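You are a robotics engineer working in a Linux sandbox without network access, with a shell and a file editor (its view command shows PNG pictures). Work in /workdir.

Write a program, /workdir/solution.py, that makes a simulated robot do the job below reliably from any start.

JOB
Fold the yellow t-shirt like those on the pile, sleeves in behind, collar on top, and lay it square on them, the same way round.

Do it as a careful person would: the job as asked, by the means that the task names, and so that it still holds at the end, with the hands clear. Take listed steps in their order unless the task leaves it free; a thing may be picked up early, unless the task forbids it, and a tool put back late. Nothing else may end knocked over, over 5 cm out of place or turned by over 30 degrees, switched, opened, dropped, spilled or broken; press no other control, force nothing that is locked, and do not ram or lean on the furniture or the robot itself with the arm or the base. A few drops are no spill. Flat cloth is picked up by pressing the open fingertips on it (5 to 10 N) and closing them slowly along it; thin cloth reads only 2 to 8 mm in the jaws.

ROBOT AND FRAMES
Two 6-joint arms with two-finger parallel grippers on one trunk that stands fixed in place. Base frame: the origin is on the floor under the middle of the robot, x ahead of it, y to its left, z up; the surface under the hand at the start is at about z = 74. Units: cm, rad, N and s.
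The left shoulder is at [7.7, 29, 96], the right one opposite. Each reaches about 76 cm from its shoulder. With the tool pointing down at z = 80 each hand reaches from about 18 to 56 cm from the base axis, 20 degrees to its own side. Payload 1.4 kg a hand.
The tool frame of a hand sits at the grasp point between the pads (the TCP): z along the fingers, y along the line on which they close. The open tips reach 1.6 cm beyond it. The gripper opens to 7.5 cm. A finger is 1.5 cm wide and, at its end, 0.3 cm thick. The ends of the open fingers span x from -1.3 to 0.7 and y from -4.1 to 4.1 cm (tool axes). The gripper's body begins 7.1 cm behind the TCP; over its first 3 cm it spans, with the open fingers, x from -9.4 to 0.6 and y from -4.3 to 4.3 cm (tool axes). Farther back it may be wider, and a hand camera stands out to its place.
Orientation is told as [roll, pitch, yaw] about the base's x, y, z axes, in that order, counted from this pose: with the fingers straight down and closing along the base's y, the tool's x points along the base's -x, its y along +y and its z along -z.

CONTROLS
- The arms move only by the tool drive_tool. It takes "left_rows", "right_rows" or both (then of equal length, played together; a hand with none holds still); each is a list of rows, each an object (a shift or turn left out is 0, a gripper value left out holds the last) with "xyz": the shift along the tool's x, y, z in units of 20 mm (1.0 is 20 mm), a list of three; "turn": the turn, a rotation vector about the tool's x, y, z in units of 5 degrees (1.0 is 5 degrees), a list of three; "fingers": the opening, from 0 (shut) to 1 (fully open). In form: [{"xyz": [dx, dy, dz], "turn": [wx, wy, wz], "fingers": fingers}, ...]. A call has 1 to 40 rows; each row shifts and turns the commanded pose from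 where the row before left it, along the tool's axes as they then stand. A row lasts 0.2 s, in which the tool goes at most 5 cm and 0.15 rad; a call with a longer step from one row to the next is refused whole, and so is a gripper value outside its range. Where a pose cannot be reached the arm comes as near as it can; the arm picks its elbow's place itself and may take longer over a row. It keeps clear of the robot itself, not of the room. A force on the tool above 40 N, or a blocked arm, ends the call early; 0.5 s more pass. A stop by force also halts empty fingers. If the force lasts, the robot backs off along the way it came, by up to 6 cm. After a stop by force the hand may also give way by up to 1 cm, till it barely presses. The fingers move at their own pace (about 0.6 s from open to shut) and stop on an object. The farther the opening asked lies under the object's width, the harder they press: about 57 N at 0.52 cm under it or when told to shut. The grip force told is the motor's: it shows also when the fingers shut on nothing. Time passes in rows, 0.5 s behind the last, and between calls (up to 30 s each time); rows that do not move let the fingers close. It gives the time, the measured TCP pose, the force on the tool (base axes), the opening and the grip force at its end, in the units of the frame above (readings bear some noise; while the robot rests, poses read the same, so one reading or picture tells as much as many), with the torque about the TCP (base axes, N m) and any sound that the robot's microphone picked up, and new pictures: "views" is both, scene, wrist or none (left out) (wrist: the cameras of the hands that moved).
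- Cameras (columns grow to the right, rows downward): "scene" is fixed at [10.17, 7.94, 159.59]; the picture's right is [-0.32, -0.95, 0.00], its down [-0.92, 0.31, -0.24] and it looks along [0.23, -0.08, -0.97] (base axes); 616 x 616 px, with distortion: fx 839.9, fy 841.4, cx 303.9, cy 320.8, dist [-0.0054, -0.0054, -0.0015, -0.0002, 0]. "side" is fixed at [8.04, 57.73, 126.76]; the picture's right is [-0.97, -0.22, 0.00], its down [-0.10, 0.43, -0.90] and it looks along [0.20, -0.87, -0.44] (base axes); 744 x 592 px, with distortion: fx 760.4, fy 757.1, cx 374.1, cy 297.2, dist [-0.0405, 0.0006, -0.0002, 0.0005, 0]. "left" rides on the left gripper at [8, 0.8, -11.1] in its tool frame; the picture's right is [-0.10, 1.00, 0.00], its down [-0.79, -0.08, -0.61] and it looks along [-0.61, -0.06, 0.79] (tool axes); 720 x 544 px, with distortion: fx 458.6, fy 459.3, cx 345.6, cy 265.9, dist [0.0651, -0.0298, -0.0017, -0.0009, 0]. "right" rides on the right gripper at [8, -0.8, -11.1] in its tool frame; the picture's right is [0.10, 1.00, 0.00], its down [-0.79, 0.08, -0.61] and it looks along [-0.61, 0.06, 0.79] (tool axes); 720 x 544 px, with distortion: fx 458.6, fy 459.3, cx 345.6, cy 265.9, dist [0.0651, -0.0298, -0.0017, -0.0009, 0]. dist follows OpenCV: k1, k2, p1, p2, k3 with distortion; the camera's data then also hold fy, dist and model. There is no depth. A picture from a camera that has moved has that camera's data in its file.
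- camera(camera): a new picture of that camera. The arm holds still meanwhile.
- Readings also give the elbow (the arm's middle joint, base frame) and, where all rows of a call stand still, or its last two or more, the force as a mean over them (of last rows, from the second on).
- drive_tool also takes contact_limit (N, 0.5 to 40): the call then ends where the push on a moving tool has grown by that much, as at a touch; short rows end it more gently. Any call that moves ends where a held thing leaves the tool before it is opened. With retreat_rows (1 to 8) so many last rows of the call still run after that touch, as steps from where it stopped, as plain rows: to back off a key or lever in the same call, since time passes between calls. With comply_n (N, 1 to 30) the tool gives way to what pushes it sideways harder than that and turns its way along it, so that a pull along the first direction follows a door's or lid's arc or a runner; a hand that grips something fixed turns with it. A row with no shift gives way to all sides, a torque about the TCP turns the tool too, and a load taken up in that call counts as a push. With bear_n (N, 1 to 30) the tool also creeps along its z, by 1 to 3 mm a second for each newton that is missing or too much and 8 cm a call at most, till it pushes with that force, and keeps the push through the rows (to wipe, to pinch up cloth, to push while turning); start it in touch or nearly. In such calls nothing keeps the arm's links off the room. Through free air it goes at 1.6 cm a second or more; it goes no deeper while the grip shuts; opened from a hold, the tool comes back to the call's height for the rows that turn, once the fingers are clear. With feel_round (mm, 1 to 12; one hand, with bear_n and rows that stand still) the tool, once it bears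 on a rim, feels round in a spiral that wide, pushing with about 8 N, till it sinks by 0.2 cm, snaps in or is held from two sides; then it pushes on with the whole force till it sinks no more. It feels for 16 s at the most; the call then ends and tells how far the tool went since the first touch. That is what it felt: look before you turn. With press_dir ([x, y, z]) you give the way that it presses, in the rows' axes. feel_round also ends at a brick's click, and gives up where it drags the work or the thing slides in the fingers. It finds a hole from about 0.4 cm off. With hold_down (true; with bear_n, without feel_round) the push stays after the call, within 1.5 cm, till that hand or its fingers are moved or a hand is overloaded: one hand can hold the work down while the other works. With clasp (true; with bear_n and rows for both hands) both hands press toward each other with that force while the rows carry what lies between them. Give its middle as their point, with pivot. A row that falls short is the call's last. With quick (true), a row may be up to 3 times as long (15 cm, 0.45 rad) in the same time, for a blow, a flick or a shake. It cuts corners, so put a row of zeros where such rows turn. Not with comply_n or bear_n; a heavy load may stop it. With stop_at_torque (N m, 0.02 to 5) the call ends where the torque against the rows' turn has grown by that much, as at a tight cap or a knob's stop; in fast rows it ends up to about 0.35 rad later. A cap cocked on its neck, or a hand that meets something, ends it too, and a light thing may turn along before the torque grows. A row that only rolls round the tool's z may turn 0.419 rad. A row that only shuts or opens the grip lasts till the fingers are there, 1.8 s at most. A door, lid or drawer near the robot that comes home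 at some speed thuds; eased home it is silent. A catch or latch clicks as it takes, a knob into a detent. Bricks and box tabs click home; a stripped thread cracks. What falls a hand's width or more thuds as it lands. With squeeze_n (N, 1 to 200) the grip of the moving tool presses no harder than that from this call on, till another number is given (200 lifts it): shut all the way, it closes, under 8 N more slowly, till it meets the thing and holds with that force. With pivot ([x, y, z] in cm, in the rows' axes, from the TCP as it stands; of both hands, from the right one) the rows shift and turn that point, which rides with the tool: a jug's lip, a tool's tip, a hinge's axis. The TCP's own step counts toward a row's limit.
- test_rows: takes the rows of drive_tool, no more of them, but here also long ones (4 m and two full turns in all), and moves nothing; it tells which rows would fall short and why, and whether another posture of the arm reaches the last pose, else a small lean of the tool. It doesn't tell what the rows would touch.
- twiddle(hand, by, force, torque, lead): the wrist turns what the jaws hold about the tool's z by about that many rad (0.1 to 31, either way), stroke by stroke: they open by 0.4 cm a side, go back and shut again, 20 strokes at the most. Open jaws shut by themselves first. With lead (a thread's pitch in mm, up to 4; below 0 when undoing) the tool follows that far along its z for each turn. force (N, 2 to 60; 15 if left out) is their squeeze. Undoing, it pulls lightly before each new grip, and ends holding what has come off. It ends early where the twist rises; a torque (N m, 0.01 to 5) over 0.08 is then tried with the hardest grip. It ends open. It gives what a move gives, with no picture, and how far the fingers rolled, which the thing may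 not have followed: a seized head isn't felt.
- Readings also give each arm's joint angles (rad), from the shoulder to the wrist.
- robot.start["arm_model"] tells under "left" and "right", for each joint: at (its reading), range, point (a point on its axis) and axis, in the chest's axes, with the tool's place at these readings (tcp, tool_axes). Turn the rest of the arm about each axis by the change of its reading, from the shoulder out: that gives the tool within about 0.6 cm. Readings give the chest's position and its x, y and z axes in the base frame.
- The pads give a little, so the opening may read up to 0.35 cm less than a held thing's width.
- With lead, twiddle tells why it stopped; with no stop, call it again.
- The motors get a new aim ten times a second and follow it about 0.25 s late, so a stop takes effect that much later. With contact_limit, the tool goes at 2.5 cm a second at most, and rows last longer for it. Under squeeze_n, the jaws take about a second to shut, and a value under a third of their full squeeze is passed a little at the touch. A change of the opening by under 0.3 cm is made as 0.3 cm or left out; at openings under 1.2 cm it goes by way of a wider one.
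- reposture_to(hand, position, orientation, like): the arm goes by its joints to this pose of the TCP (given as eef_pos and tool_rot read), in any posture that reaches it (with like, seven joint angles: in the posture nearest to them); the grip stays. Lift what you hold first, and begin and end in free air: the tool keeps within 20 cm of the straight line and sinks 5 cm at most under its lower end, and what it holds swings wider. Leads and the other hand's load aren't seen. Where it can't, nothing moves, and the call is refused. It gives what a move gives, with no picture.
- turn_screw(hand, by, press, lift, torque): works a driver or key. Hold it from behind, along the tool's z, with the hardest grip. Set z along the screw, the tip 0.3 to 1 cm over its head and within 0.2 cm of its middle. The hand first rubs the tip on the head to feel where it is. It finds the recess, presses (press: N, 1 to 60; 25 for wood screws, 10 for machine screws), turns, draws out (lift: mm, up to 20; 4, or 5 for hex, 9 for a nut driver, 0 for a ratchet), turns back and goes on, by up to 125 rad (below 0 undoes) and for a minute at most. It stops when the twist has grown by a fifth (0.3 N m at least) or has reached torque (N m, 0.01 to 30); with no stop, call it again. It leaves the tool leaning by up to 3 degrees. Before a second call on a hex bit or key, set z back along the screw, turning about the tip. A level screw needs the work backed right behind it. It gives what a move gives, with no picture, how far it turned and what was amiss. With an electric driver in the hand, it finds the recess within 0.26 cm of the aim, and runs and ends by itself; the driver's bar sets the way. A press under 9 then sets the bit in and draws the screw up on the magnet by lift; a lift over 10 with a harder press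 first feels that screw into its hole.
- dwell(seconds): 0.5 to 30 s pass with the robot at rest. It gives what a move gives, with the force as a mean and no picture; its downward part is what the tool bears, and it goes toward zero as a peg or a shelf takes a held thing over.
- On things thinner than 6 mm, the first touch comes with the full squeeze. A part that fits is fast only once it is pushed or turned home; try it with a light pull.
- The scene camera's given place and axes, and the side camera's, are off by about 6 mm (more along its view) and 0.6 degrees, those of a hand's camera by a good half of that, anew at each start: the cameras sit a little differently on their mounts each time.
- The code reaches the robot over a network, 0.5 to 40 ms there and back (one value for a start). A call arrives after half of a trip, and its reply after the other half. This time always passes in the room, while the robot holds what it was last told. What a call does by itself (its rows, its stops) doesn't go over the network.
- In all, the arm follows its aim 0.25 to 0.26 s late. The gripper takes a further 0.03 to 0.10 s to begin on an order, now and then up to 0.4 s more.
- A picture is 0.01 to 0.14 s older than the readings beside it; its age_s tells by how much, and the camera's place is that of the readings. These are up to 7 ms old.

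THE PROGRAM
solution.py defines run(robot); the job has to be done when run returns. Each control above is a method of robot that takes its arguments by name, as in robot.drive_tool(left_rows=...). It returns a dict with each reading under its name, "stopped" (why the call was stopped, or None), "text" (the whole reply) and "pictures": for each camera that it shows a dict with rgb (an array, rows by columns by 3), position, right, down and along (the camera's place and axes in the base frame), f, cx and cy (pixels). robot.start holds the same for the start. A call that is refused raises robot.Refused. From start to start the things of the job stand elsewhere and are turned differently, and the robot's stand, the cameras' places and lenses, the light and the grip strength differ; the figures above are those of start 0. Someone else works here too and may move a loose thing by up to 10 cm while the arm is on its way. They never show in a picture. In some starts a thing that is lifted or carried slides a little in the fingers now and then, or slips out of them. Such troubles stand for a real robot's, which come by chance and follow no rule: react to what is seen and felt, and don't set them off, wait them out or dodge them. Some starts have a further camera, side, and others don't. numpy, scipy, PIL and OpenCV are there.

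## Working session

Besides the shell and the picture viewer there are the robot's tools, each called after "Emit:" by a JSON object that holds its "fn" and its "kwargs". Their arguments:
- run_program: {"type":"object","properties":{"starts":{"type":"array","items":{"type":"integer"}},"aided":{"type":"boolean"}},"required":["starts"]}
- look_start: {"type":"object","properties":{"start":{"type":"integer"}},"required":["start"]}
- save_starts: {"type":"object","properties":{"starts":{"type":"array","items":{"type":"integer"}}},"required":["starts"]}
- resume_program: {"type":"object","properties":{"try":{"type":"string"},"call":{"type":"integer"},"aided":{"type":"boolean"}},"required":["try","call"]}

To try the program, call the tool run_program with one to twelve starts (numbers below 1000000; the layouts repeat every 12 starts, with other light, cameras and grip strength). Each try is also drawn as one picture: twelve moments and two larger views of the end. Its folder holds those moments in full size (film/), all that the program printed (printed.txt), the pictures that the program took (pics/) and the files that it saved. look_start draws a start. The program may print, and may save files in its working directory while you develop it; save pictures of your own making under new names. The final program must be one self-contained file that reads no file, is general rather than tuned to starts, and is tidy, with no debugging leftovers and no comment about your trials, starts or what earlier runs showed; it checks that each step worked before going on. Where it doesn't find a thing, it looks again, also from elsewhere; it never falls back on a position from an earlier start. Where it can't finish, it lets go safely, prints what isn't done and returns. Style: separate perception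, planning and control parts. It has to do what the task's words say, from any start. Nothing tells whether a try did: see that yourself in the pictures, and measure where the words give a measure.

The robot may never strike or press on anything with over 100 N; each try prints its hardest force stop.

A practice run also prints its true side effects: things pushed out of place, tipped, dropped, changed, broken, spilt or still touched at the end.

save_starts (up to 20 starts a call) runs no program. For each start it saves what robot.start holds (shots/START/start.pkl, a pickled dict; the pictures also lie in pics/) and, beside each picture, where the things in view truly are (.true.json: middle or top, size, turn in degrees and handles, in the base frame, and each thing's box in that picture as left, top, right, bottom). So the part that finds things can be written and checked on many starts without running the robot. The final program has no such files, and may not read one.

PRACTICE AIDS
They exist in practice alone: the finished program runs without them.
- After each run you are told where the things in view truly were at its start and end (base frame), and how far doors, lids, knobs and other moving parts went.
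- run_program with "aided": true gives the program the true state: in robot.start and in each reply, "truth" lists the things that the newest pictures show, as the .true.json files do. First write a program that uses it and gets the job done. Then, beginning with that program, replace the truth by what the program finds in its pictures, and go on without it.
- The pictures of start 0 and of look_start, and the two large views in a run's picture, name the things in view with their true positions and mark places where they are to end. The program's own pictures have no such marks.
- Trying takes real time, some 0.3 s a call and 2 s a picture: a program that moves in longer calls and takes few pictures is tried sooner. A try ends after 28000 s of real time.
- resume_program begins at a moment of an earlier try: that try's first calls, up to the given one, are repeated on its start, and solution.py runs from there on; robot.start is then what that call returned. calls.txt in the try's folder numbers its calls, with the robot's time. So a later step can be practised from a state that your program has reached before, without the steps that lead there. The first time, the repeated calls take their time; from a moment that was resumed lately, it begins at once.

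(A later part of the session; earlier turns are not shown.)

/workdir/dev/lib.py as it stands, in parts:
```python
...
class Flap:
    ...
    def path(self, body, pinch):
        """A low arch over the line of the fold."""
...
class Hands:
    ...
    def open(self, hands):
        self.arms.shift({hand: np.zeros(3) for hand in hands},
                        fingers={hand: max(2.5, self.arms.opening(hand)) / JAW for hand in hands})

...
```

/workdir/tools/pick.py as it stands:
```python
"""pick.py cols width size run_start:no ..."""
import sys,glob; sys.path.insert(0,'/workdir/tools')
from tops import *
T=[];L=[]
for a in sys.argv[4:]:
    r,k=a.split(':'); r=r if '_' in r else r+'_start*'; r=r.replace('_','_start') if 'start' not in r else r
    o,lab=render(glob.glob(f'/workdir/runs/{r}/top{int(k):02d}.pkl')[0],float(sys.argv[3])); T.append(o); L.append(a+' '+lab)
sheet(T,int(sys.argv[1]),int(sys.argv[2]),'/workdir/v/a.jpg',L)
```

View /workdir/v/a.jpg

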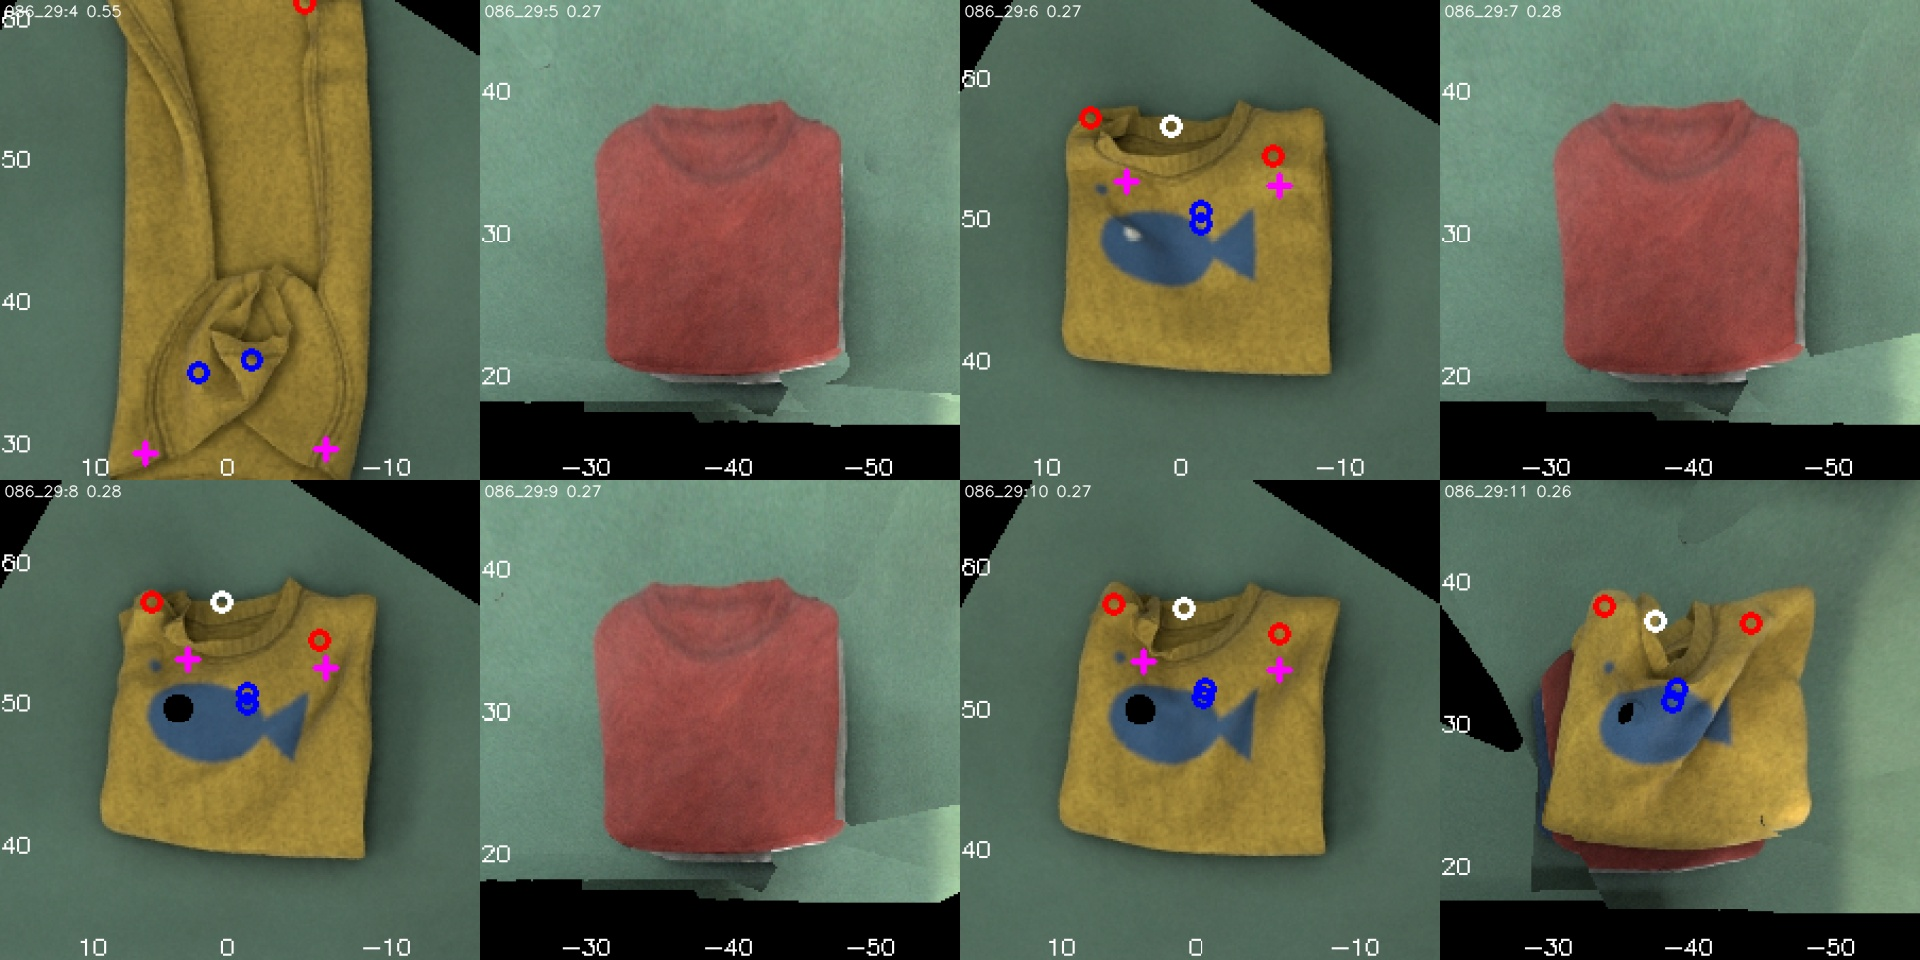

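```bash
cd /workdir && python3 - <<'E'
import cv2,numpy as np
fs=['298_left','307_left','310_right','349_left','352_right','299_right']
import glob
print(sorted(x.split('/')[-1] for x in glob.glob('runs/086_start29/pics/*.png')))
ims=[cv2.imread(f'runs/086_start29/pics/{f}.png') for f in fs]
ims=[cv2.resize(i,(640,484)) for i in ims]
for i,f in zip(ims,fs): cv2.putText(i,f,(5,20),0,0.6,(255,255,255),2)
cv2.imwrite('v/a.jpg',np.vstack([np.hstack(ims[:3]),np.hstack(ims[3:])]))
E
grep -n "camera" runs/086_start29/calls.txt | tail -32 | cut -c1-100
```

```text
['197_scene.png', '201_right.png', '205_right.png', '216_scene.png', '220_left.png', '224_left.png', '235_scene.png', '239_right.png', '243_right.png', '254_scene.png', '258_left.png', '259_right.png', '267_scene.png', '279_right.png', '283_right.png', '287_right.png', '291_right.png', '294_scene.png', '298_left.png', '299_right.png', '307_left.png', '310_right.png', '321_right.png', '326_right.png', '330_right.png', '334_right.png', '337_scene.png', '341_left.png', '342_right.png', '349_left.png', '352_right.png', '364_right.png', '368_right.png', '373_right.png', '377_right.png', '380_scene.png', '384_left.png', '385_right.png', '392_left.png', '395_right.png', '409_right.png', '413_right.png', '417_right.png']
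224:224 309.1 s camera
231:231 324.9 s camera
242:242 345.0 s camera
246:246 348.6 s camera
250:250 354.5 s camera
254:254 358.6 s camera
257:257 360.9 s camera
261:261 367.7 s camera
262:262 367.8 s camera
269:269 380.9 s camera
272:272 382.3 s camera
283:283 400.2 s camera
287:287 403.2 s camera
291:291 409.1 s camera
295:295 413.2 s camera
298:298 415.5 s camera
302:302 422.4 s camera
303:303 422.4 s camera
310:310 435.9 s camera
313:313 437.2 s camera
324:324 455.5 s camera
328:328 458.5 s camera
332:332 464.3 s camera
336:336 468.2 s camera
339:339 470.4 s camera
343:343 477.0 s camera
344:344 477.1 s camera
351:351 490.8 s camera
354:354 492.2 s camera
367:367 516.8 s camera
371:371 519.8 s camera
375:375 525.2 s camera
```

View /workdir/v/a.jpg

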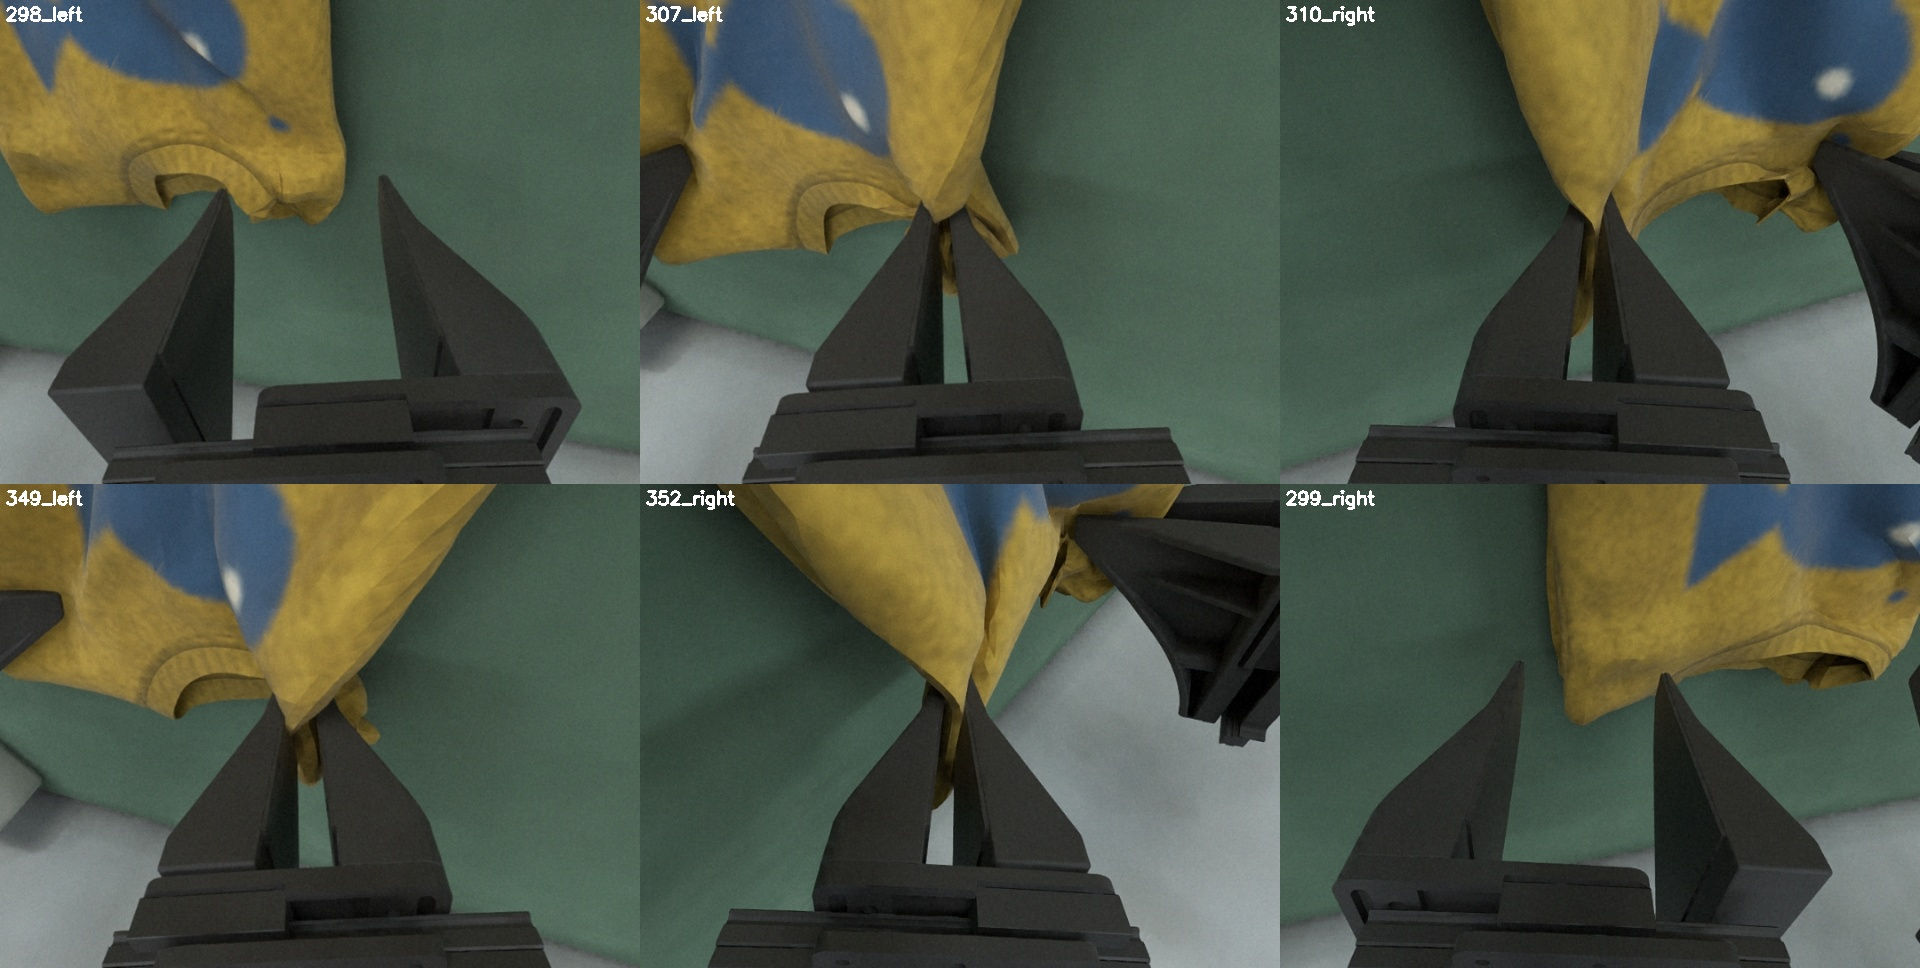

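```bash
cd /workdir && grep -H "FINAL" runs/*/log.txt | cut -c1-190; python3 - <<'E'
import glob,re,os
picks=[]
for d in sorted(glob.glob('/workdir/runs/*_start*')):
    n=0
    if not os.path.exists(d+'/log.txt'): continue
    for l in open(d+'/log.txt'):
        if 'SURVEY' in l: n=int(l.split()[1])
        if 'FINAL' in l and os.path.exists(d+f'/top{n:02d}.pkl'): picks.append(f"{os.path.basename(d)[:3]}_{d.split('start')[-1]}:{n}")
print(picks)
os.system('python3 /workdir/tools/pick.py 5 380 28 '+' '.join(picks[-15:]))
E
```

```text
runs/067_start5/log.txt:  FINAL (29.9,-39.7,359) size [20.2 23.3] h7.0 fill 0.87 stray 0.7 [0.4 0.1] -3.0
runs/069_start5/log.txt:  FINAL (29.7,-34.1,38) size [15.3 29.3] h7.5 fill 0.74 stray 0.8 [0.6 5.5] 36.0
runs/070_start5/log.txt:  FINAL (31.8,-40.2,1) size [17.4 20. ] h8.0 fill 0.91 stray 0.6 [ 2.4 -0.8] -1.0
runs/071_start5/log.txt:  FINAL (28.9,-40.3,340) size [16.4 20.8] h9.0 fill 0.84 stray 0.7 [-0.5 -0.8] -22.0
runs/072_start5/log.txt:  FINAL (30.1,-40.2,2) size [18.6 20.3] h8.0 fill 0.93 stray 0.7 [ 0.8 -0.7] 0.0
runs/073_start5/log.txt:  FINAL (29.2,-41.5,7) size [18.8 20.9] h8.0 fill 0.91 stray 0.4 [ 0.1 -2.3] 6.0
runs/079_start5/log.txt:  FINAL (29.2,-39.2,2) size [17.4 19.7] h9.5 fill 0.92 stray 0.3 [-0.2  0.5] 0.0 edges 1.4 [-1.8  0.4]
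runs/086_start29/log.txt:  FINAL (30.6,-39.8,358) size [18.4 18.3] h9.0 fill 0.88 stray 0.3 [ 1. -0.] -5.0 edges 2.0 [-0.6  1.3]Traceback (most recent call last):
  File "<stdin>", line 7, in <module>
ValueError: invalid literal for int() with base 10: "SURVEY',N[0],'area',round(top.grid.area(cl)),'calls',sum(1"
```

View /workdir/v/a.jpg

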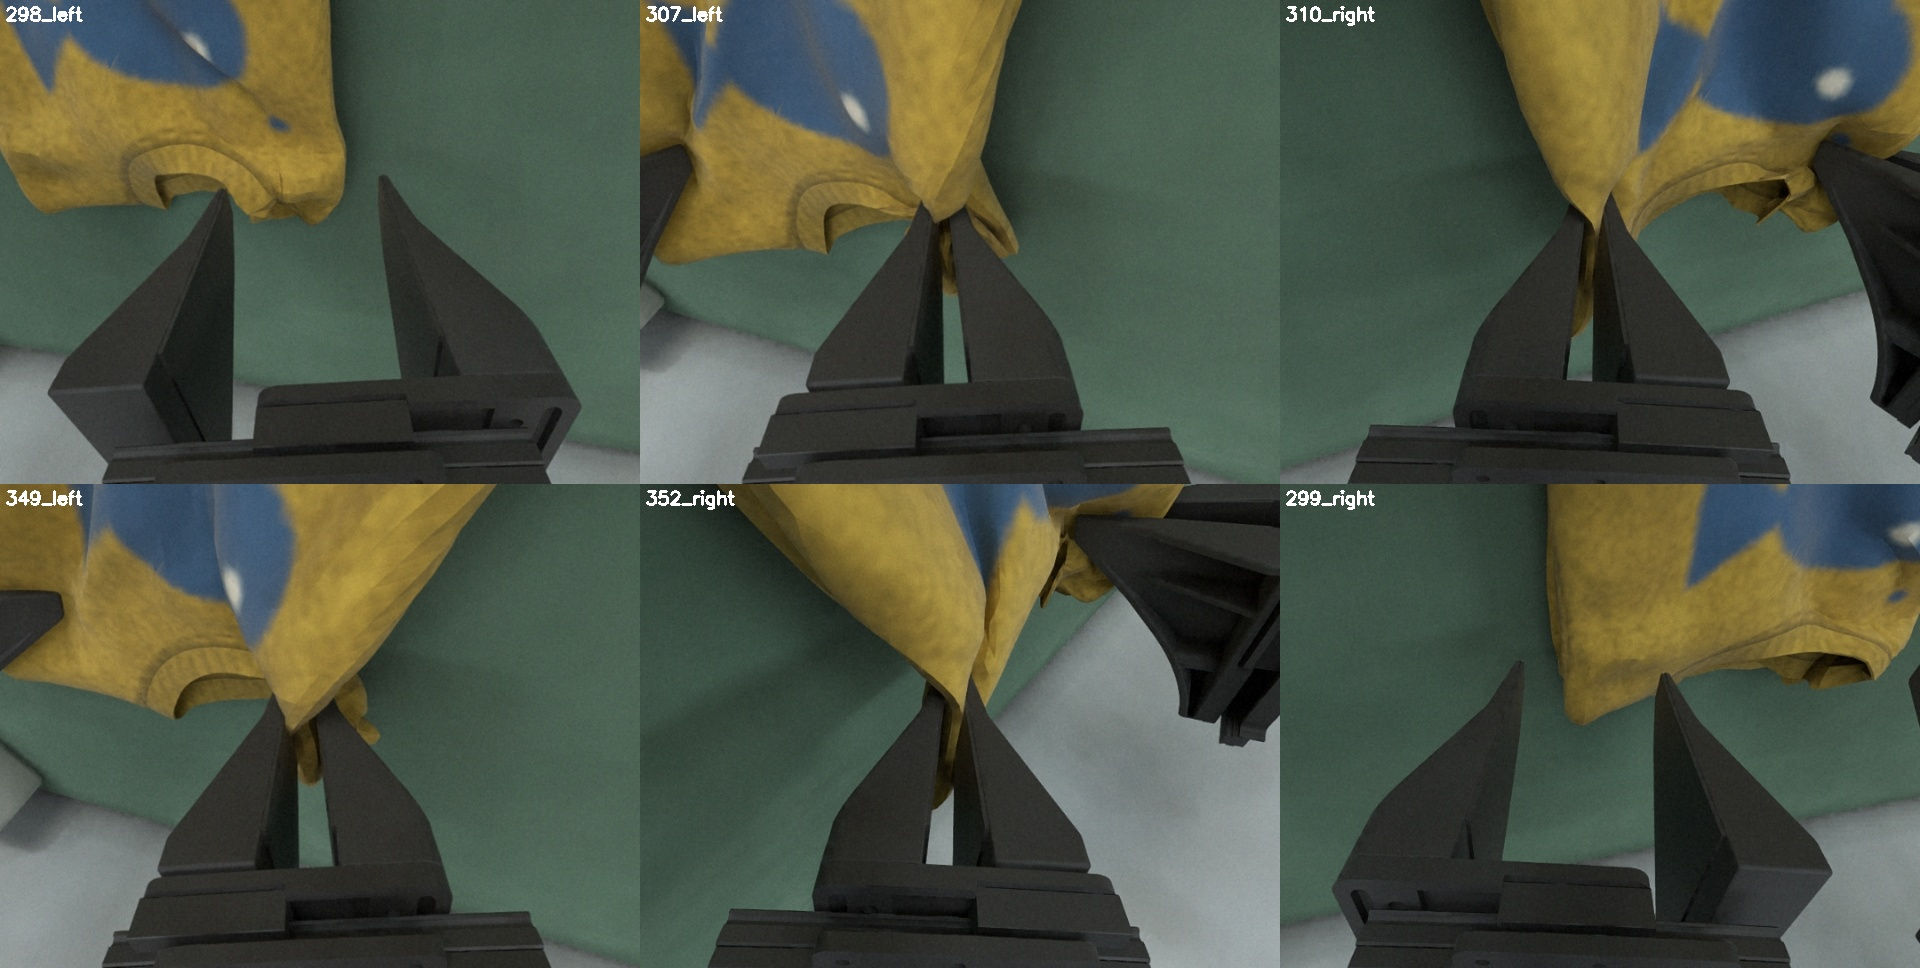

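```bash
cd /workdir && python3 - <<'E'
import glob,re,os
picks=[]
for d in sorted(glob.glob('/workdir/runs/0[6-9]*_start*')):
    n=0
    if not os.path.exists(d+'/log.txt'): continue
    for l in open(d+'/log.txt'):
        if l.startswith('  SURVEY'): n=int(l.split()[1])
        if l.startswith('  FINAL') and os.path.exists(d+f'/top{n:02d}.pkl'): picks.append(f"{os.path.basename(d)[:3]}_{d.split('start')[-1]}:{n}")
print(picks)
os.system('python3 /workdir/tools/pick.py 4 420 30 '+' '.join(picks[-15:]))
E
for r in 070 072 073 079; do grep -B3 FINAL runs/${r}_start5/log.txt | grep "  T " | cut -c1-200; done; grep -n "peek\|  T \|HELD" runs/081_start2[46]/log.txt | tail -60 | cut -c1-190
```

```text
['067_5:6', '069_5:7', '070_5:3', '071_5:4', '072_5:3', '073_5:4', '079_5:4', '086_29:11']
  T [[38.0, -37.8, 82.5], [37.7, -46.6, 81.6], [31.1, -38.0, 81.3], [30.4, -42.7, 81.4]] [39.1, -40.1, 81.8] 0.28 84.5
  T [[38.7, -33.3, 80.9], [34.3, -43.4, 80.9], [31.6, -39.9, 80.9], [27.5, -32.4, 81.1]] [38.9, -38.0, 80.9] 0.28 84.6
  T [[32.3, -45.2, 80.5], [34.1, -43.8, 81.8], [31.3, -40.0, 81.1], [28.2, -34.5, 80.2]] [38.4, -38.9, 80.3] 0.28 85.5
  T [[38.6, -33.1, 80.9], [35.0, -43.5, 80.9], [30.8, -40.4, 81.2], [29.3, -34.6, 82.0]] [38.9, -37.9, 80.8] 0.27 85.1
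runs/081_start24/log.txt:354:  peek right 56 8
runs/081_start24/log.txt:355:  T [[55.1, 5.7, 77.2], [54.0, -3.3, 78.9], [51.5, -2.1, 75.5], [51.5, 2.7, 74.6]] [59.1, 3.2, 77.4] 0.25 82.5
runs/081_start24/log.txt:362:  T [[55.3, 4.8, 74.6], [54.1, -5.9, 74.8], [50.9, -2.7, 75.2], [51.3, 1.5, 74.5]] [59.1, 1.5, 75.4] 0.29 78.4
runs/081_start24/log.txt:371:  HELD [0.65] 0.0
runs/081_start24/log.txt:379:  T [[40.1, 5.0, 74.2], [37.1, -9.4, 74.2], [30.0, -7.8, 76.2], [39.4, 12.1, 74.1]] [39.1, -4.3, 74.5] 0.32 78.4
runs/081_start24/log.txt:388:  HELD [0.28] 0.0
runs/081_start24/log.txt:396:  T [[35.4, 4.8, 74.1], [49.5, 12.2, 74.2], [44.8, 16.4, 74.1], [24.7, -12.9, 75.0]] [31.3, 7.5, 74.2] 0.4 78.3
runs/081_start24/log.txt:410:  HELD [0.33, 0.3] 34.1
runs/081_start24/log.txt:426:  T [[43.2, 5.7, 75.6], [26.4, 24.9, 74.5], [43.2, 19.1, 74.8], [27.5, -15.5, 75.6]] [40.0, -3.9, 74.3] 0.51 77.0
runs/081_start24/log.txt:441:  HELD [0.25, 0.3] 24.2
runs/081_start24/log.txt:459:  T [[25.9, 17.0, 74.7], [50.6, 20.3, 74.2], [63.5, -3.7, 75.1], [22.8, -12.7, 74.1]] [44.4, -17.4, 74.2] 0.91 76.4
runs/081_start24/log.txt:479:  HELD [0.25, 0.17] 22.5
runs/081_start24/log.txt:494:  T [[57.4, 19.5, 74.6], [61.3, -7.1, 74.3], [34.6, -18.5, 74.5], [29.7, 18.4, 75.2]] [23.6, 1.0, 74.2] 0.9 77.2
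runs/081_start24/log.txt:509:  HELD [0.23, 0.23] 23.2
runs/081_start26/log.txt:3:  T [[32.2, -4.2, 75.7], [31.8, -1.0, 74.1], [37.6, -1.3, 74.1], [29.4, 10.5, 74.1]] [39.8, 3.7, 74.4] 0.23 80.1
runs/081_start26/log.txt:44:  T [[32.2, -4.2, 75.7], [31.8, -1.0, 74.1], [37.6, -1.3, 74.1], [29.4, 10.5, 74.1]] [39.8, 3.7, 74.4] 0.23 80.1
runs/081_start26/log.txt:49:  T [[32.2, -4.2, 75.7], [31.8, -1.0, 74.1], [37.6, -1.3, 74.1], [29.4, 10.5, 74.1]] [39.8, 3.7, 74.4] 0.23 80.1
runs/081_start26/log.txt:58:  HELD [0.4] 0.0
runs/081_start26/log.txt:66:  T [[37.0, 15.8, 77.2], [42.5, 3.6, 74.1], [44.8, 1.0, 74.5], [20.5, 30.5, 74.3]] [33.4, 14.8, 77.2] 0.39 79.3
runs/081_start26/log.txt:75:  HELD [0.2] 0.0
runs/081_start26/log.txt:86:  T [[51.0, -4.0, 74.2], [34.7, 4.7, 74.5], [25.4, 32.8, 75.1], [50.7, 0.9, 74.1]] [39.5, 19.5, 74.9] 0.4 79.0
runs/081_start26/log.txt:100:  HELD [0.29, 0.21] 38.8
runs/081_start26/log.txt:118:  T [[27.9, -8.9, 74.3], [37.6, 10.0, 74.2], [26.2, 38.2, 74.6], [50.9, 2.5, 74.6]] [44.3, 25.0, 74.2] 0.66 76.4
runs/081_start26/log.txt:135:  HELD [0.2, 0.22] 23.7
runs/081_start26/log.txt:155:  T [[25.3, -11.4, 75.2], [48.0, -15.8, 75.2], [63.7, 9.5, 74.6], [25.5, 20.8, 75.7]] [44.6, 22.6, 74.2] 0.89 77.2
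runs/081_start26/log.txt:172:  HELD [0.28, 0.22] 26.6
runs/081_start26/log.txt:194:  T [[52.6, -11.0, 74.4], [24.6, -8.2, 75.3], [24.9, 24.1, 75.4], [62.7, 16.3, 74.3]] [41.3, 27.1, 74.2] 0.94 76.4
runs/081_start26/log.txt:212:  HELD [0.19, 0.25] 23.1
runs/081_start26/log.txt:233:  T [[61.9, 22.5, 74.5], [60.1, -6.1, 74.9], [28.0, -7.1, 76.0], [34.3, 30.9, 74.1]] [24.2, 10.7, 74.2] 0.94 77.5
runs/081_start26/log.txt:245:  HELD [0.19] 0.0
runs/081_start26/log.txt:257:  HELD [0.18] 0.0
runs/081_start26/log.txt:266:  T [[58.6, 13.7, 76.4], [57.3, 5.6, 76.7], [31.9, -12.9, 75.4], [35.4, 30.5, 74.3]] [25.2, 9.8, 74.2] 0.81 78.1
runs/081_start26/log.txt:275:  HELD [0.18] 0.0
runs/081_start26/log.txt:286:  HELD [0.22] 0.0
runs/081_start26/log.txt:298:  T [[59.5, 14.1, 76.5], [57.4, 5.1, 76.0], [35.8, 14.3, 76.1], [34.6, 7.8, 75.8]] [26.0, 13.4, 74.2] 0.48 78.5
runs/081_start26/log.txt:310:  HELD [0.37, 0.35] 11.2
runs/081_start26/log.txt:325:  T [[56.0, 15.2, 75.6], [51.6, 5.8, 74.8], [52.4, 11.6, 75.2], [50.1, 11.4, 75.0]] [58.0, 8.4, 75.0] 0.29 78.4
runs/081_start26/log.txt:332:  T [[56.0, 15.2, 75.6], [51.6, 5.8, 74.8], [52.4, 11.6, 75.2], [50.1, 11.4, 75.0]] [58.0, 8.4, 75.0] 0.29 78.4
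runs/081_start26/log.txt:345:  HELD [0.49, 0.67] 10.1
runs/081_start26/log.txt:347:  peek left 45 19
runs/081_start26/log.txt:349:  peek right 64 0
runs/081_start26/log.txt:350:  T [[55.5, 14.8, 79.0], [52.8, 7.0, 76.2], [53.1, 12.5, 75.5], [50.9, 12.1, 75.2]] [58.1, 10.1, 77.7] 0.24 81.9
runs/081_start26/log.txt:368:  T [[56.2, 15.1, 75.7], [52.6, 6.0, 74.9], [53.1, 12.0, 75.1], [50.5, 11.3, 74.9]] [58.4, 8.6, 74.3] 0.28 78.9
runs/081_start26/log.txt:375:  T [[56.2, 15.1, 75.7], [52.6, 6.0, 74.9], [53.1, 12.0, 75.1], [50.5, 11.3, 74.9]] [58.4, 8.6, 74.3] 0.28 78.9
runs/081_start26/log.txt:388:  HELD [0.55, 0.67] 9.6
runs/081_start26/log.txt:390:  peek left 64 0
runs/081_start26/log.txt:392:  peek right 23 41
runs/081_start26/log.txt:393:  T [[56.2, 16.3, 79.1], [53.3, 8.7, 77.2], [53.5, 13.9, 75.7], [51.4, 12.9, 75.2]] [59.6, 12.0, 77.0] 0.23 82.1
runs/081_start26/log.txt:408:  T [[56.6, 16.2, 75.5], [52.6, 6.6, 75.4], [53.6, 12.7, 75.2], [50.9, 11.9, 74.7]] [59.2, 9.7, 74.4] 0.28 78.9
runs/081_start26/log.txt:418:  T [[56.6, 16.2, 75.5], [52.6, 6.6, 75.4], [53.6, 12.7, 75.2], [50.9, 11.9, 74.7]] [59.2, 9.7, 74.4] 0.28 78.9
runs/081_start26/log.txt:431:  HELD [0.67, 0.68] 9.6
runs/081_start26/log.txt:433:  peek left 49 15
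runs/081_start26/log.txt:435:  peek right 64 0
runs/081_start26/log.txt:436:  T [[56.2, 17.1, 78.0], [53.1, 8.6, 77.8], [53.4, 13.7, 75.6], [51.1, 12.4, 75.1]] [59.5, 11.8, 76.0] 0.24 82.2
runs/081_start26/log.txt:446:  T [[56.6, 16.8, 75.1], [52.6, 6.8, 75.2], [53.4, 12.9, 75.3], [50.8, 11.9, 74.6]] [59.4, 10.1, 74.5] 0.28 78.7
runs/081_start26/log.txt:461:  HELD [0.3] 0.0
runs/081_start26/log.txt:469:  T [[49.9, -10.9, 74.8], [39.2, -5.0, 75.1], [36.3, 11.4, 77.9], [49.8, 2.7, 74.2]] [36.6, 21.4, 74.2] 0.39 78.5
runs/081_start26/log.txt:478:  HELD [0.28] 0.0
runs/081_start26/log.txt:489:  T [[30.8, 24.8, 75.4], [35.9, -2.3, 74.2], [61.5, -9.1, 74.9], [52.6, 6.1, 77.4]] [50.3, -0.9, 75.0] 0.48 78.7
runs/081_start26/log.txt:503:  HELD [0.23, 0.22] 40.0
```

View /workdir/v/a.jpg

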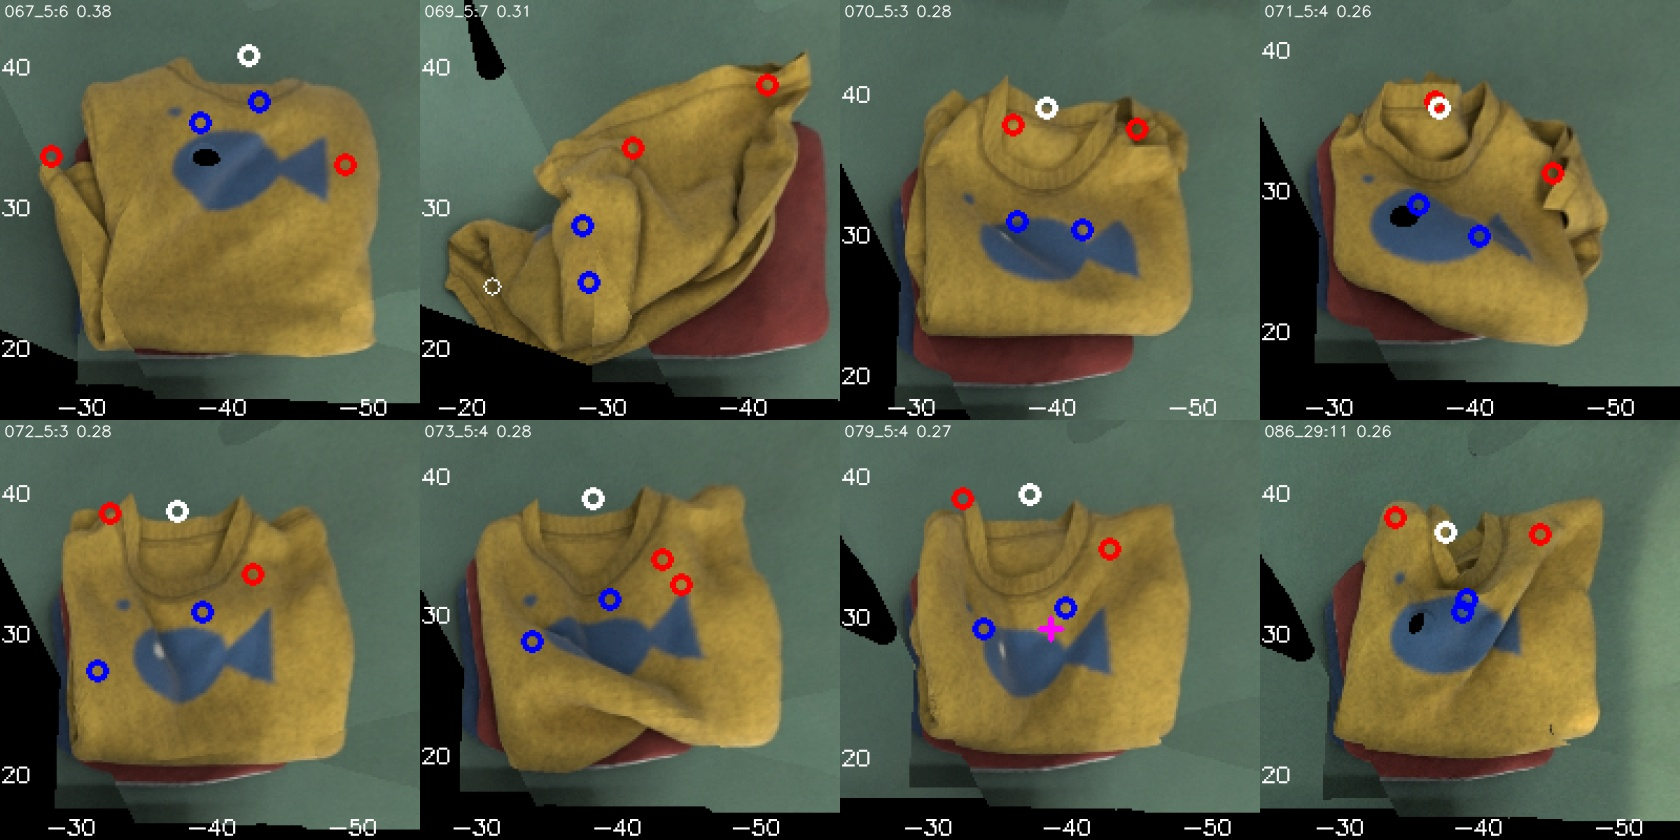

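```bash
cd /workdir && for f in runs/07*/log.txt runs/08*/log.txt; do grep -n -A3 "peek left" $f | grep "peek\|  T " | cut -c1-120 | sed "s|^|$(echo $f | cut -c6-16) |"; done; grep -n "HELD\|overhang\|PACKET\|HALVE" runs/081_start24/log.txt runs/081_start26/log.txt runs/07[2-9]*/log.txt | grep -A2 "PACKET" | cut -c1-150
```

```text
079_start5/ 62:  peek left 0 64
079_start5/ 64-  peek right 0 64
079_start5/ 65-  T [[53.9, 7.0, 76.5], [51.0, -2.4, 76.7], [47.1, 0.3, 75.1], [46.8, 5.3, 77.5]] [54.6, 2.2, 76.1] 0.24 81.7
081_start24 282:  peek left 57 7
081_start24 284-  peek right 0 64
081_start24 285-  T [[53.3, 4.0, 74.9], [53.1, -5.4, 80.0], [49.3, -4.4, 75.7], [50.2, 1.5, 74.5]] [57.4, 1.8, 77.7] 0.24 81.5
081_start24 317:  peek left 8 56
081_start24 319-  peek right 43 21
081_start24 320-  T [[54.4, 4.3, 77.2], [53.8, -4.7, 80.2], [50.7, -3.5, 75.8], [50.8, 1.9, 74.7]] [58.2, 1.8, 77.8] 0.24 82.6
081_start24 352:  peek left 0 64
081_start24 354-  peek right 56 8
081_start24 355-  T [[55.1, 5.7, 77.2], [54.0, -3.3, 78.9], [51.5, -2.1, 75.5], [51.5, 2.7, 74.6]] [59.1, 3.2, 77.4] 0.25 82.5
081_start26 347:  peek left 45 19
081_start26 349-  peek right 64 0
081_start26 350-  T [[55.5, 14.8, 79.0], [52.8, 7.0, 76.2], [53.1, 12.5, 75.5], [50.9, 12.1, 75.2]] [58.1, 10.1, 77.7] 0.24 81.9
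081_start26 390:  peek left 64 0
081_start26 392-  peek right 23 41
081_start26 393-  T [[56.2, 16.3, 79.1], [53.3, 8.7, 77.2], [53.5, 13.9, 75.7], [51.4, 12.9, 75.2]] [59.6, 12.0, 77.0] 0.23 82.1
081_start26 433:  peek left 49 15
081_start26 435-  peek right 64 0
081_start26 436-  T [[56.2, 17.1, 78.0], [53.1, 8.6, 77.8], [53.4, 13.7, 75.6], [51.1, 12.4, 75.1]] [59.5, 11.8, 76.0] 0.24 82.2
086_start29 110:  peek left 53 11
086_start29 112-  peek right 0 64
086_start29 113-  T [[56.9, 8.1, 77.3], [55.6, -3.4, 77.8], [50.9, 0.6, 76.0], [51.5, 0.6, 74.5]] [57.4, 3.0, 75.5] 0.24 81.9
086_start29 147:  peek left 39 25
086_start29 149-  peek right 0 64
086_start29 150-  T [[56.9, 6.2, 78.7], [55.7, -3.3, 78.9], [51.1, 1.4, 77.1], [52.2, 1.0, 74.7]] [56.9, 2.9, 76.4] 0.23 81.8
086_start29 184:  peek left 18 46
086_start29 186-  peek right 0 64
086_start29 187-  T [[57.8, 6.7, 79.2], [57.0, -2.2, 78.5], [52.1, 2.2, 77.2], [53.2, 2.1, 74.5]] [58.0, 4.0, 76.2] 0.23 81.5
runs/081_start24/log.txt:269:  PACKET (46.9,-1.6,356) size [19.  20.5] h1.5 fill 0.89 stray 0.4 [-0.9  1.8]
runs/081_start24/log.txt:270:  overhang [1.3 1.1] extra [1.6 1.4]
runs/081_start24/log.txt:280:  HELD [0.53, 0.75] 10.3
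runs/081_start24/log.txt:304:  PACKET (47.7,-1.7,1) size [18.9 20.5] h1.5 fill 0.87 stray 0.5 [-0.8  2.1]
runs/081_start24/log.txt:305:  overhang [ 1.1 -0.9] extra [1.4 0. ]
runs/081_start24/log.txt:315:  HELD [0.78, 0.42] 9.6
runs/081_start24/log.txt:339:  PACKET (48.7,-1.0,2) size [18.3 20.4] h1.5 fill 0.90 stray 0.5 [-0.8  1.7]
runs/081_start24/log.txt:340:  overhang [ 2.3 -1.8] extra [1.2 0.4]
runs/081_start24/log.txt:350:  HELD [0.78, 0.42] 9.6
--
runs/081_start26/log.txt:334:  PACKET (49.4,10.3,350) size [19.2 20.4] h1.5 fill 0.89 stray 0.7 [-1.6 -0.1]
runs/081_start26/log.txt:335:  overhang [2.1 0.5] extra [2.4 0.6]
runs/081_start26/log.txt:345:  HELD [0.49, 0.67] 10.1
runs/081_start26/log.txt:377:  PACKET (49.9,10.7,354) size [18.8 19.8] h1.5 fill 0.90 stray 0.3 [-1.2 -0.1]
runs/081_start26/log.txt:378:  overhang [ 2.3 -0.9] extra [1.7 0.6]
runs/081_start26/log.txt:388:  HELD [0.55, 0.67] 9.6
runs/081_start26/log.txt:420:  PACKET (50.4,11.1,357) size [18.9 19.7] h1.5 fill 0.90 stray 0.2 [-1.6 -0.3]
runs/081_start26/log.txt:421:  overhang [ 3.  -1.7] extra [1.8 0.4]
runs/081_start26/log.txt:431:  HELD [0.67, 0.68] 9.6
--
runs/072_start5/log.txt:33:  PACKET (46.7,-0.3,9) size [19.1 18.8] h1.5 fill 0.95 stray 0.5
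runs/072_start5/log.txt:43:  HELD [0.74, 0.41] 13.2
runs/073_start5/log.txt:21:  HELD [0.27, 0.34] 12.3
--
runs/073_start5/log.txt:50:  PACKET (46.8,-0.3,7) size [18.8 19.4] h1.5 fill 0.94 stray 0.3 [-1.4  0.9]
runs/073_start5/log.txt:60:  HELD [0.48, 0.6] 13.7
runs/074_start5/log.txt:6:  PACKET (46.9,-0.2,6) size [18.8 19.5] h1.5 fill 0.94 stray 0.3 TRIAL 5.5 3.8 0.3 6
runs/074_start5/log.txt:16:  HELD [0.41, 0.63] 11.4
runs/075_start5/log.txt:6:  PACKET (46.9,-0.2,6) size [18.8 19.5] h1.5 fill 0.93 stray 0.4 TRIAL 5.5 3.8 0.3 6
runs/075_start5/log.txt:16:  HELD [0.41, 0.63] 11.4
runs/075_start5/log.txt:25:  PACKET (47.3,-1.0,9) size [19.3 19.2] h1.5 fill 0.91 stray 0.2 TRIAL 4 2.6 0.2 6
runs/075_start5/log.txt:35:  HELD [0.32, 0.5] 13.0
runs/075_start5/log.txt:44:  PACKET (47.9,-1.9,9) size [19.3 19.8] h1.5 fill 0.90 stray 0.3 TRIAL 7 3.8 0.15 9
runs/075_start5/log.txt:54:  HELD [0.48, 0.62] 11.4
runs/076_start5/log.txt:6:  PACKET (46.9,-0.2,6) size [18.8 19.5] h1.5 fill 0.93 stray 0.4 TRIAL 5.5 3.2 0.3 6 0.3
runs/076_start5/log.txt:16:  HELD [0.36, 0.52] 12.6
runs/076_start5/log.txt:25:  PACKET (47.1,-1.2,12) size [19.4 19.1] h1.5 fill 0.92 stray 0.2 TRIAL 4 3.2 0.15 6 0.3
runs/076_start5/log.txt:35:  HELD [0.36, 0.77] 11.9
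runs/076_start5/log.txt:44:  PACKET (47.3,-1.8,9) size [18.9 20.1] h1.5 fill 0.90 stray 0.6 TRIAL 7 3.8 0.45 6 0.3
runs/076_start5/log.txt:54:  HELD [0.42, 0.63] 11.6
runs/077_start5/log.txt:6:  PACKET (46.9,-0.2,6) size [18.8 19.5] h1.5 fill 0.93 stray 0.4 TRIAL 5.5 3.2 0.2 6 0.2
runs/077_start5/log.txt:22:  HELD [0.5, 0.5] 12.6
runs/078_start5/log.txt:6:  PACKET (46.9,-0.2,6) size [18.8 19.5] h1.5 fill 0.93 stray 0.4 TRIAL 5.5 4.7 0.2 6 0.2
runs/078_start5/log.txt:16:  HELD [0.84, 0.83] 9.6
runs/078_start5/log.txt:25:  PACKET (47.3,-0.4,10) size [19.2 19.2] h1.5 fill 0.93 stray 0.6 TRIAL 5.5 5.3 0.2 6 0.2
runs/078_start5/log.txt:49:  HELD [0.34] 0.0
runs/078_start5/log.txt:66:  HELD [0.25] 0.0
--
runs/078_start5/log.txt:330:  PACKET (48.0,-1.9,5) size [19.1 21.3] h1.5 fill 0.90 stray 0.7 TRIAL 5.5 4.7 0.2 6 0.2
runs/078_start5/log.txt:340:  HELD [0.36, 0.63] 9.8
runs/078_start5/log.txt:349:  PACKET (47.5,-2.5,9) size [19.7 20.8] h1.5 fill 0.89 stray 0.5 TRIAL 5.5 5.3 0.2 6 0.2
runs/078_start5/log.txt:359:  HELD [0.43, 0.66] 7.8
runs/079_start5/log.txt:21:  HELD [0.32, 0.34] 12.3
--
runs/079_start5/log.txt:49:  PACKET (46.7,-0.6,4) size [18.5 19.2] h1.5 fill 0.94 stray 0.3 [-1.7  0.3]
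runs/079_start5/log.txt:50:  overhang [1.2 0.7] extra [1.4 0.9]
runs/079_start5/log.txt:60:  HELD [0.62, 0.64] 10.4
```

```bash
cd /workdir && python3 tools/brief.py 081 | cut -c1-420; grep -n -B7 "no safe way" runs/081_start*/log.txt | grep -v "SEEN\|option\|  T \|SURVEY" | cut -c6-200 | head -120
```

```text
24: AABS@137[0.50@160]S@160[0.34@187]ffff half@249 P@273 !a pinch left the lower half of the packe!  P@310 !a pinch left the lower half of the packe!  P@347 !a pinch left the lower half of the packe! AABDS@469[0.74@496]S@496 |t796.5 cpu 76 real 3207
25: AABCH !no safe way for the arms! DDCS@239[0.28@263]S@263[0.19@286]ffff half@340 P@360 !the shirt is not folded neatly! AABH |t784.5 cpu 79 real 3139
26: AABCCS@200[0.29@234]ffff half@300 P@328 !a pinch left the lower half of the packe!  P@369 !a pinch left the lower half of the packe!  P@410 !a pinch left the lower half of the packe! ~AAB |t774.8 cpu 79 real 2929
27: AABHHDDCS@299 !no safe way for the arms! CH !no safe way for the arms! AABCHD |t791.9 cpu 95 real 3042
28: A~ABDHS@207[2.84@248]DCS@319[0.45@346]S@346[0.27@369]ffff half@423 P@443 !the shirt is not folded neatly! AA |t763.2 cpu 75 real 2820
29: AABS@138[0.43@162]ffff half@220 P@240 !the shirt is not folded neatly! AABC !no safe way for the arms! CS@342[0.65@369]S@369[0.52@396]f~fff half@458 P@478 !the shirt is not folded neatly!  |t777.7 cpu 77 real 3036
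30: AABHDCDC<<AABDHC !no safe way for the arms!  |t761.7 cpu 88 real 2828
31: AABCS@179[0.27@209]ffff half@283 P@311 !the shirt is not folded neatly! AABCDC !no safe way for the arms! D |t769.2 cpu 83 real 3005
32: AABCS@161[0.29@183]ffff !the sides are not folded in neatly! AAS@270[0.98@293]S@293[0.66@317]S@317[0.36@341]ff~ff half@399 P@419 !the shirt is not folded neatly! AAB |t787.3 cpu 74 real 3152
33: AABDCCDAABCC~~~ !a pinch took no hold! AAB |t788.7 cpu 83 real 2967
34: AABC~~~ !a pinch took no hold! AABS@260[0.52@298]S@298[0.47@320]ffff !the sides are not folded in neatly! AABC !no safe way for the arms! AA |t767.0 cpu 83 real 2794
35: AABCCD !a move ended early: stopped in row 4 (le! AABCDS@397[0.65@427]S@427[0.58@457]S@457[0.45@487]ff |t776.0 cpu 79 real 3090
081_start25/log.txt-151-  LAY hem (25.5,12.0,0) 0.9
081_start25/log.txt-152-  pinch {'left': (array([28.6, -6.5]), -10.0, array([23., 20.])), 'right': (array([47.7, -5.6]), 30.0, array([ 8., 23.]))} 2.13
081_start25/log.txt-153-  violation 3.12
081_start25/log.txt-154-  violation 5.07
081_start25/log.txt-155-  violation 8.86
081_start25/log.txt:156:  TROUBLE no safe way for the arms

081_start27/log.txt-304-  LAY shoulders (28.5,6.0,0) 2.7
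081_start27/log.txt-305-  pinch {'left': (array([54. ,  8.9]), -30.0, array([  5., -48.])), 'right': (array([32.5, 18.5]), 50.0, array([28., 39.]))} 4.01
081_start27/log.txt-306-  violation 1.85
081_start27/log.txt-307-  violation 3.05
081_start27/log.txt-308-  violation 4.35
081_start27/log.txt:309:  TROUBLE no safe way for the arms

081_start27/log.txt-360-  LAY hem (25.5,3.0,0) 0.7
081_start27/log.txt-361-  pinch {'left': (array([ 27.8, -13.2]), 10.0, array([8., 9.])), 'right': (array([ 48.9, -15.3]), 20.0, array([ 7., 10.]))} 2.97
081_start27/log.txt-362-  violation 4.43
081_start27/log.txt-363-  violation 5.92
081_start27/log.txt-364-  violation 8.74
081_start27/log.txt:365:  TROUBLE no safe way for the arms

081_start29/log.txt-318-  LAY side (25.5,-3.0,0) 8.5
081_start29/log.txt-319-  pinch {'left': (array([ 25.9, -17.9]), 60.0, array([-4., -4.])), 'right': (array([ 51.8, -11.4]), 0.0, array([18., 16.]))} 3.39
081_start29/log.txt-320-  violation 4.4
081_start29/log.txt-321-  violation 5.98
081_start29/log.txt-322-  violation 7.78
081_start29/log.txt:323:  TROUBLE no safe way for the arms

081_start30/log.txt-518-  violation 0.87
081_start30/log.txt-519-t=761.0 (4s) l:[18.2 -1.4 89.8] e[-0.1 -0.1 0.1] 2.0d F[-0. 3. 0.] w7.5  
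081_start30/log.txt-520-t=761.7 (0s) l:[18.4 -1.5 89.7] e[ 0.1 -0.2 0. ] 0.1d F[-1. 2. 0.] w7.5  
081_start30/log.txt-521-  fill [24.5  3.2] [-0.8 -0.4] 0.51
081_start30/log.txt-522-  violation 2.23
081_start30/log.txt-523-  violation 5.84
081_start30/log.txt-524-  violation 9.58
081_start30/log.txt:525:  TROUBLE no safe way for the arms

081_start31/log.txt-483-  LAY side (37.5,45.0,300) 13.2
081_start31/log.txt-484-  pinch {'left': (array([44.4, -1.7]), 10.0, array([-4., -5.])), 'right': (array([22.3, -7.9]), 40.0, array([-16., -17.]))} 2.58
081_start31/log.txt-485-  violation 2.38
081_start31/log.txt-486-  violation 4.32
081_start31/log.txt-487-  violation 7.07
081_start31/log.txt:488:  TROUBLE no safe way for the arms

081_start34/log.txt-458-  LAY side (39.0,46.5,300) 27.7
081_start34/log.txt-459-  pinch {'left': (array([55.8, 21.7]), -10.0, array([21., 12.])), 'right': (array([31. , 14.4]), -30.0, array([ 17., -16.]))} 2.13
081_start34/log.txt-460-  violation 3.89
081_start34/log.txt-461-  violation 5.46
081_start34/log.txt-462-  violation 10.23
081_start34/log.txt:463:  TROUBLE no safe way for the arms
```

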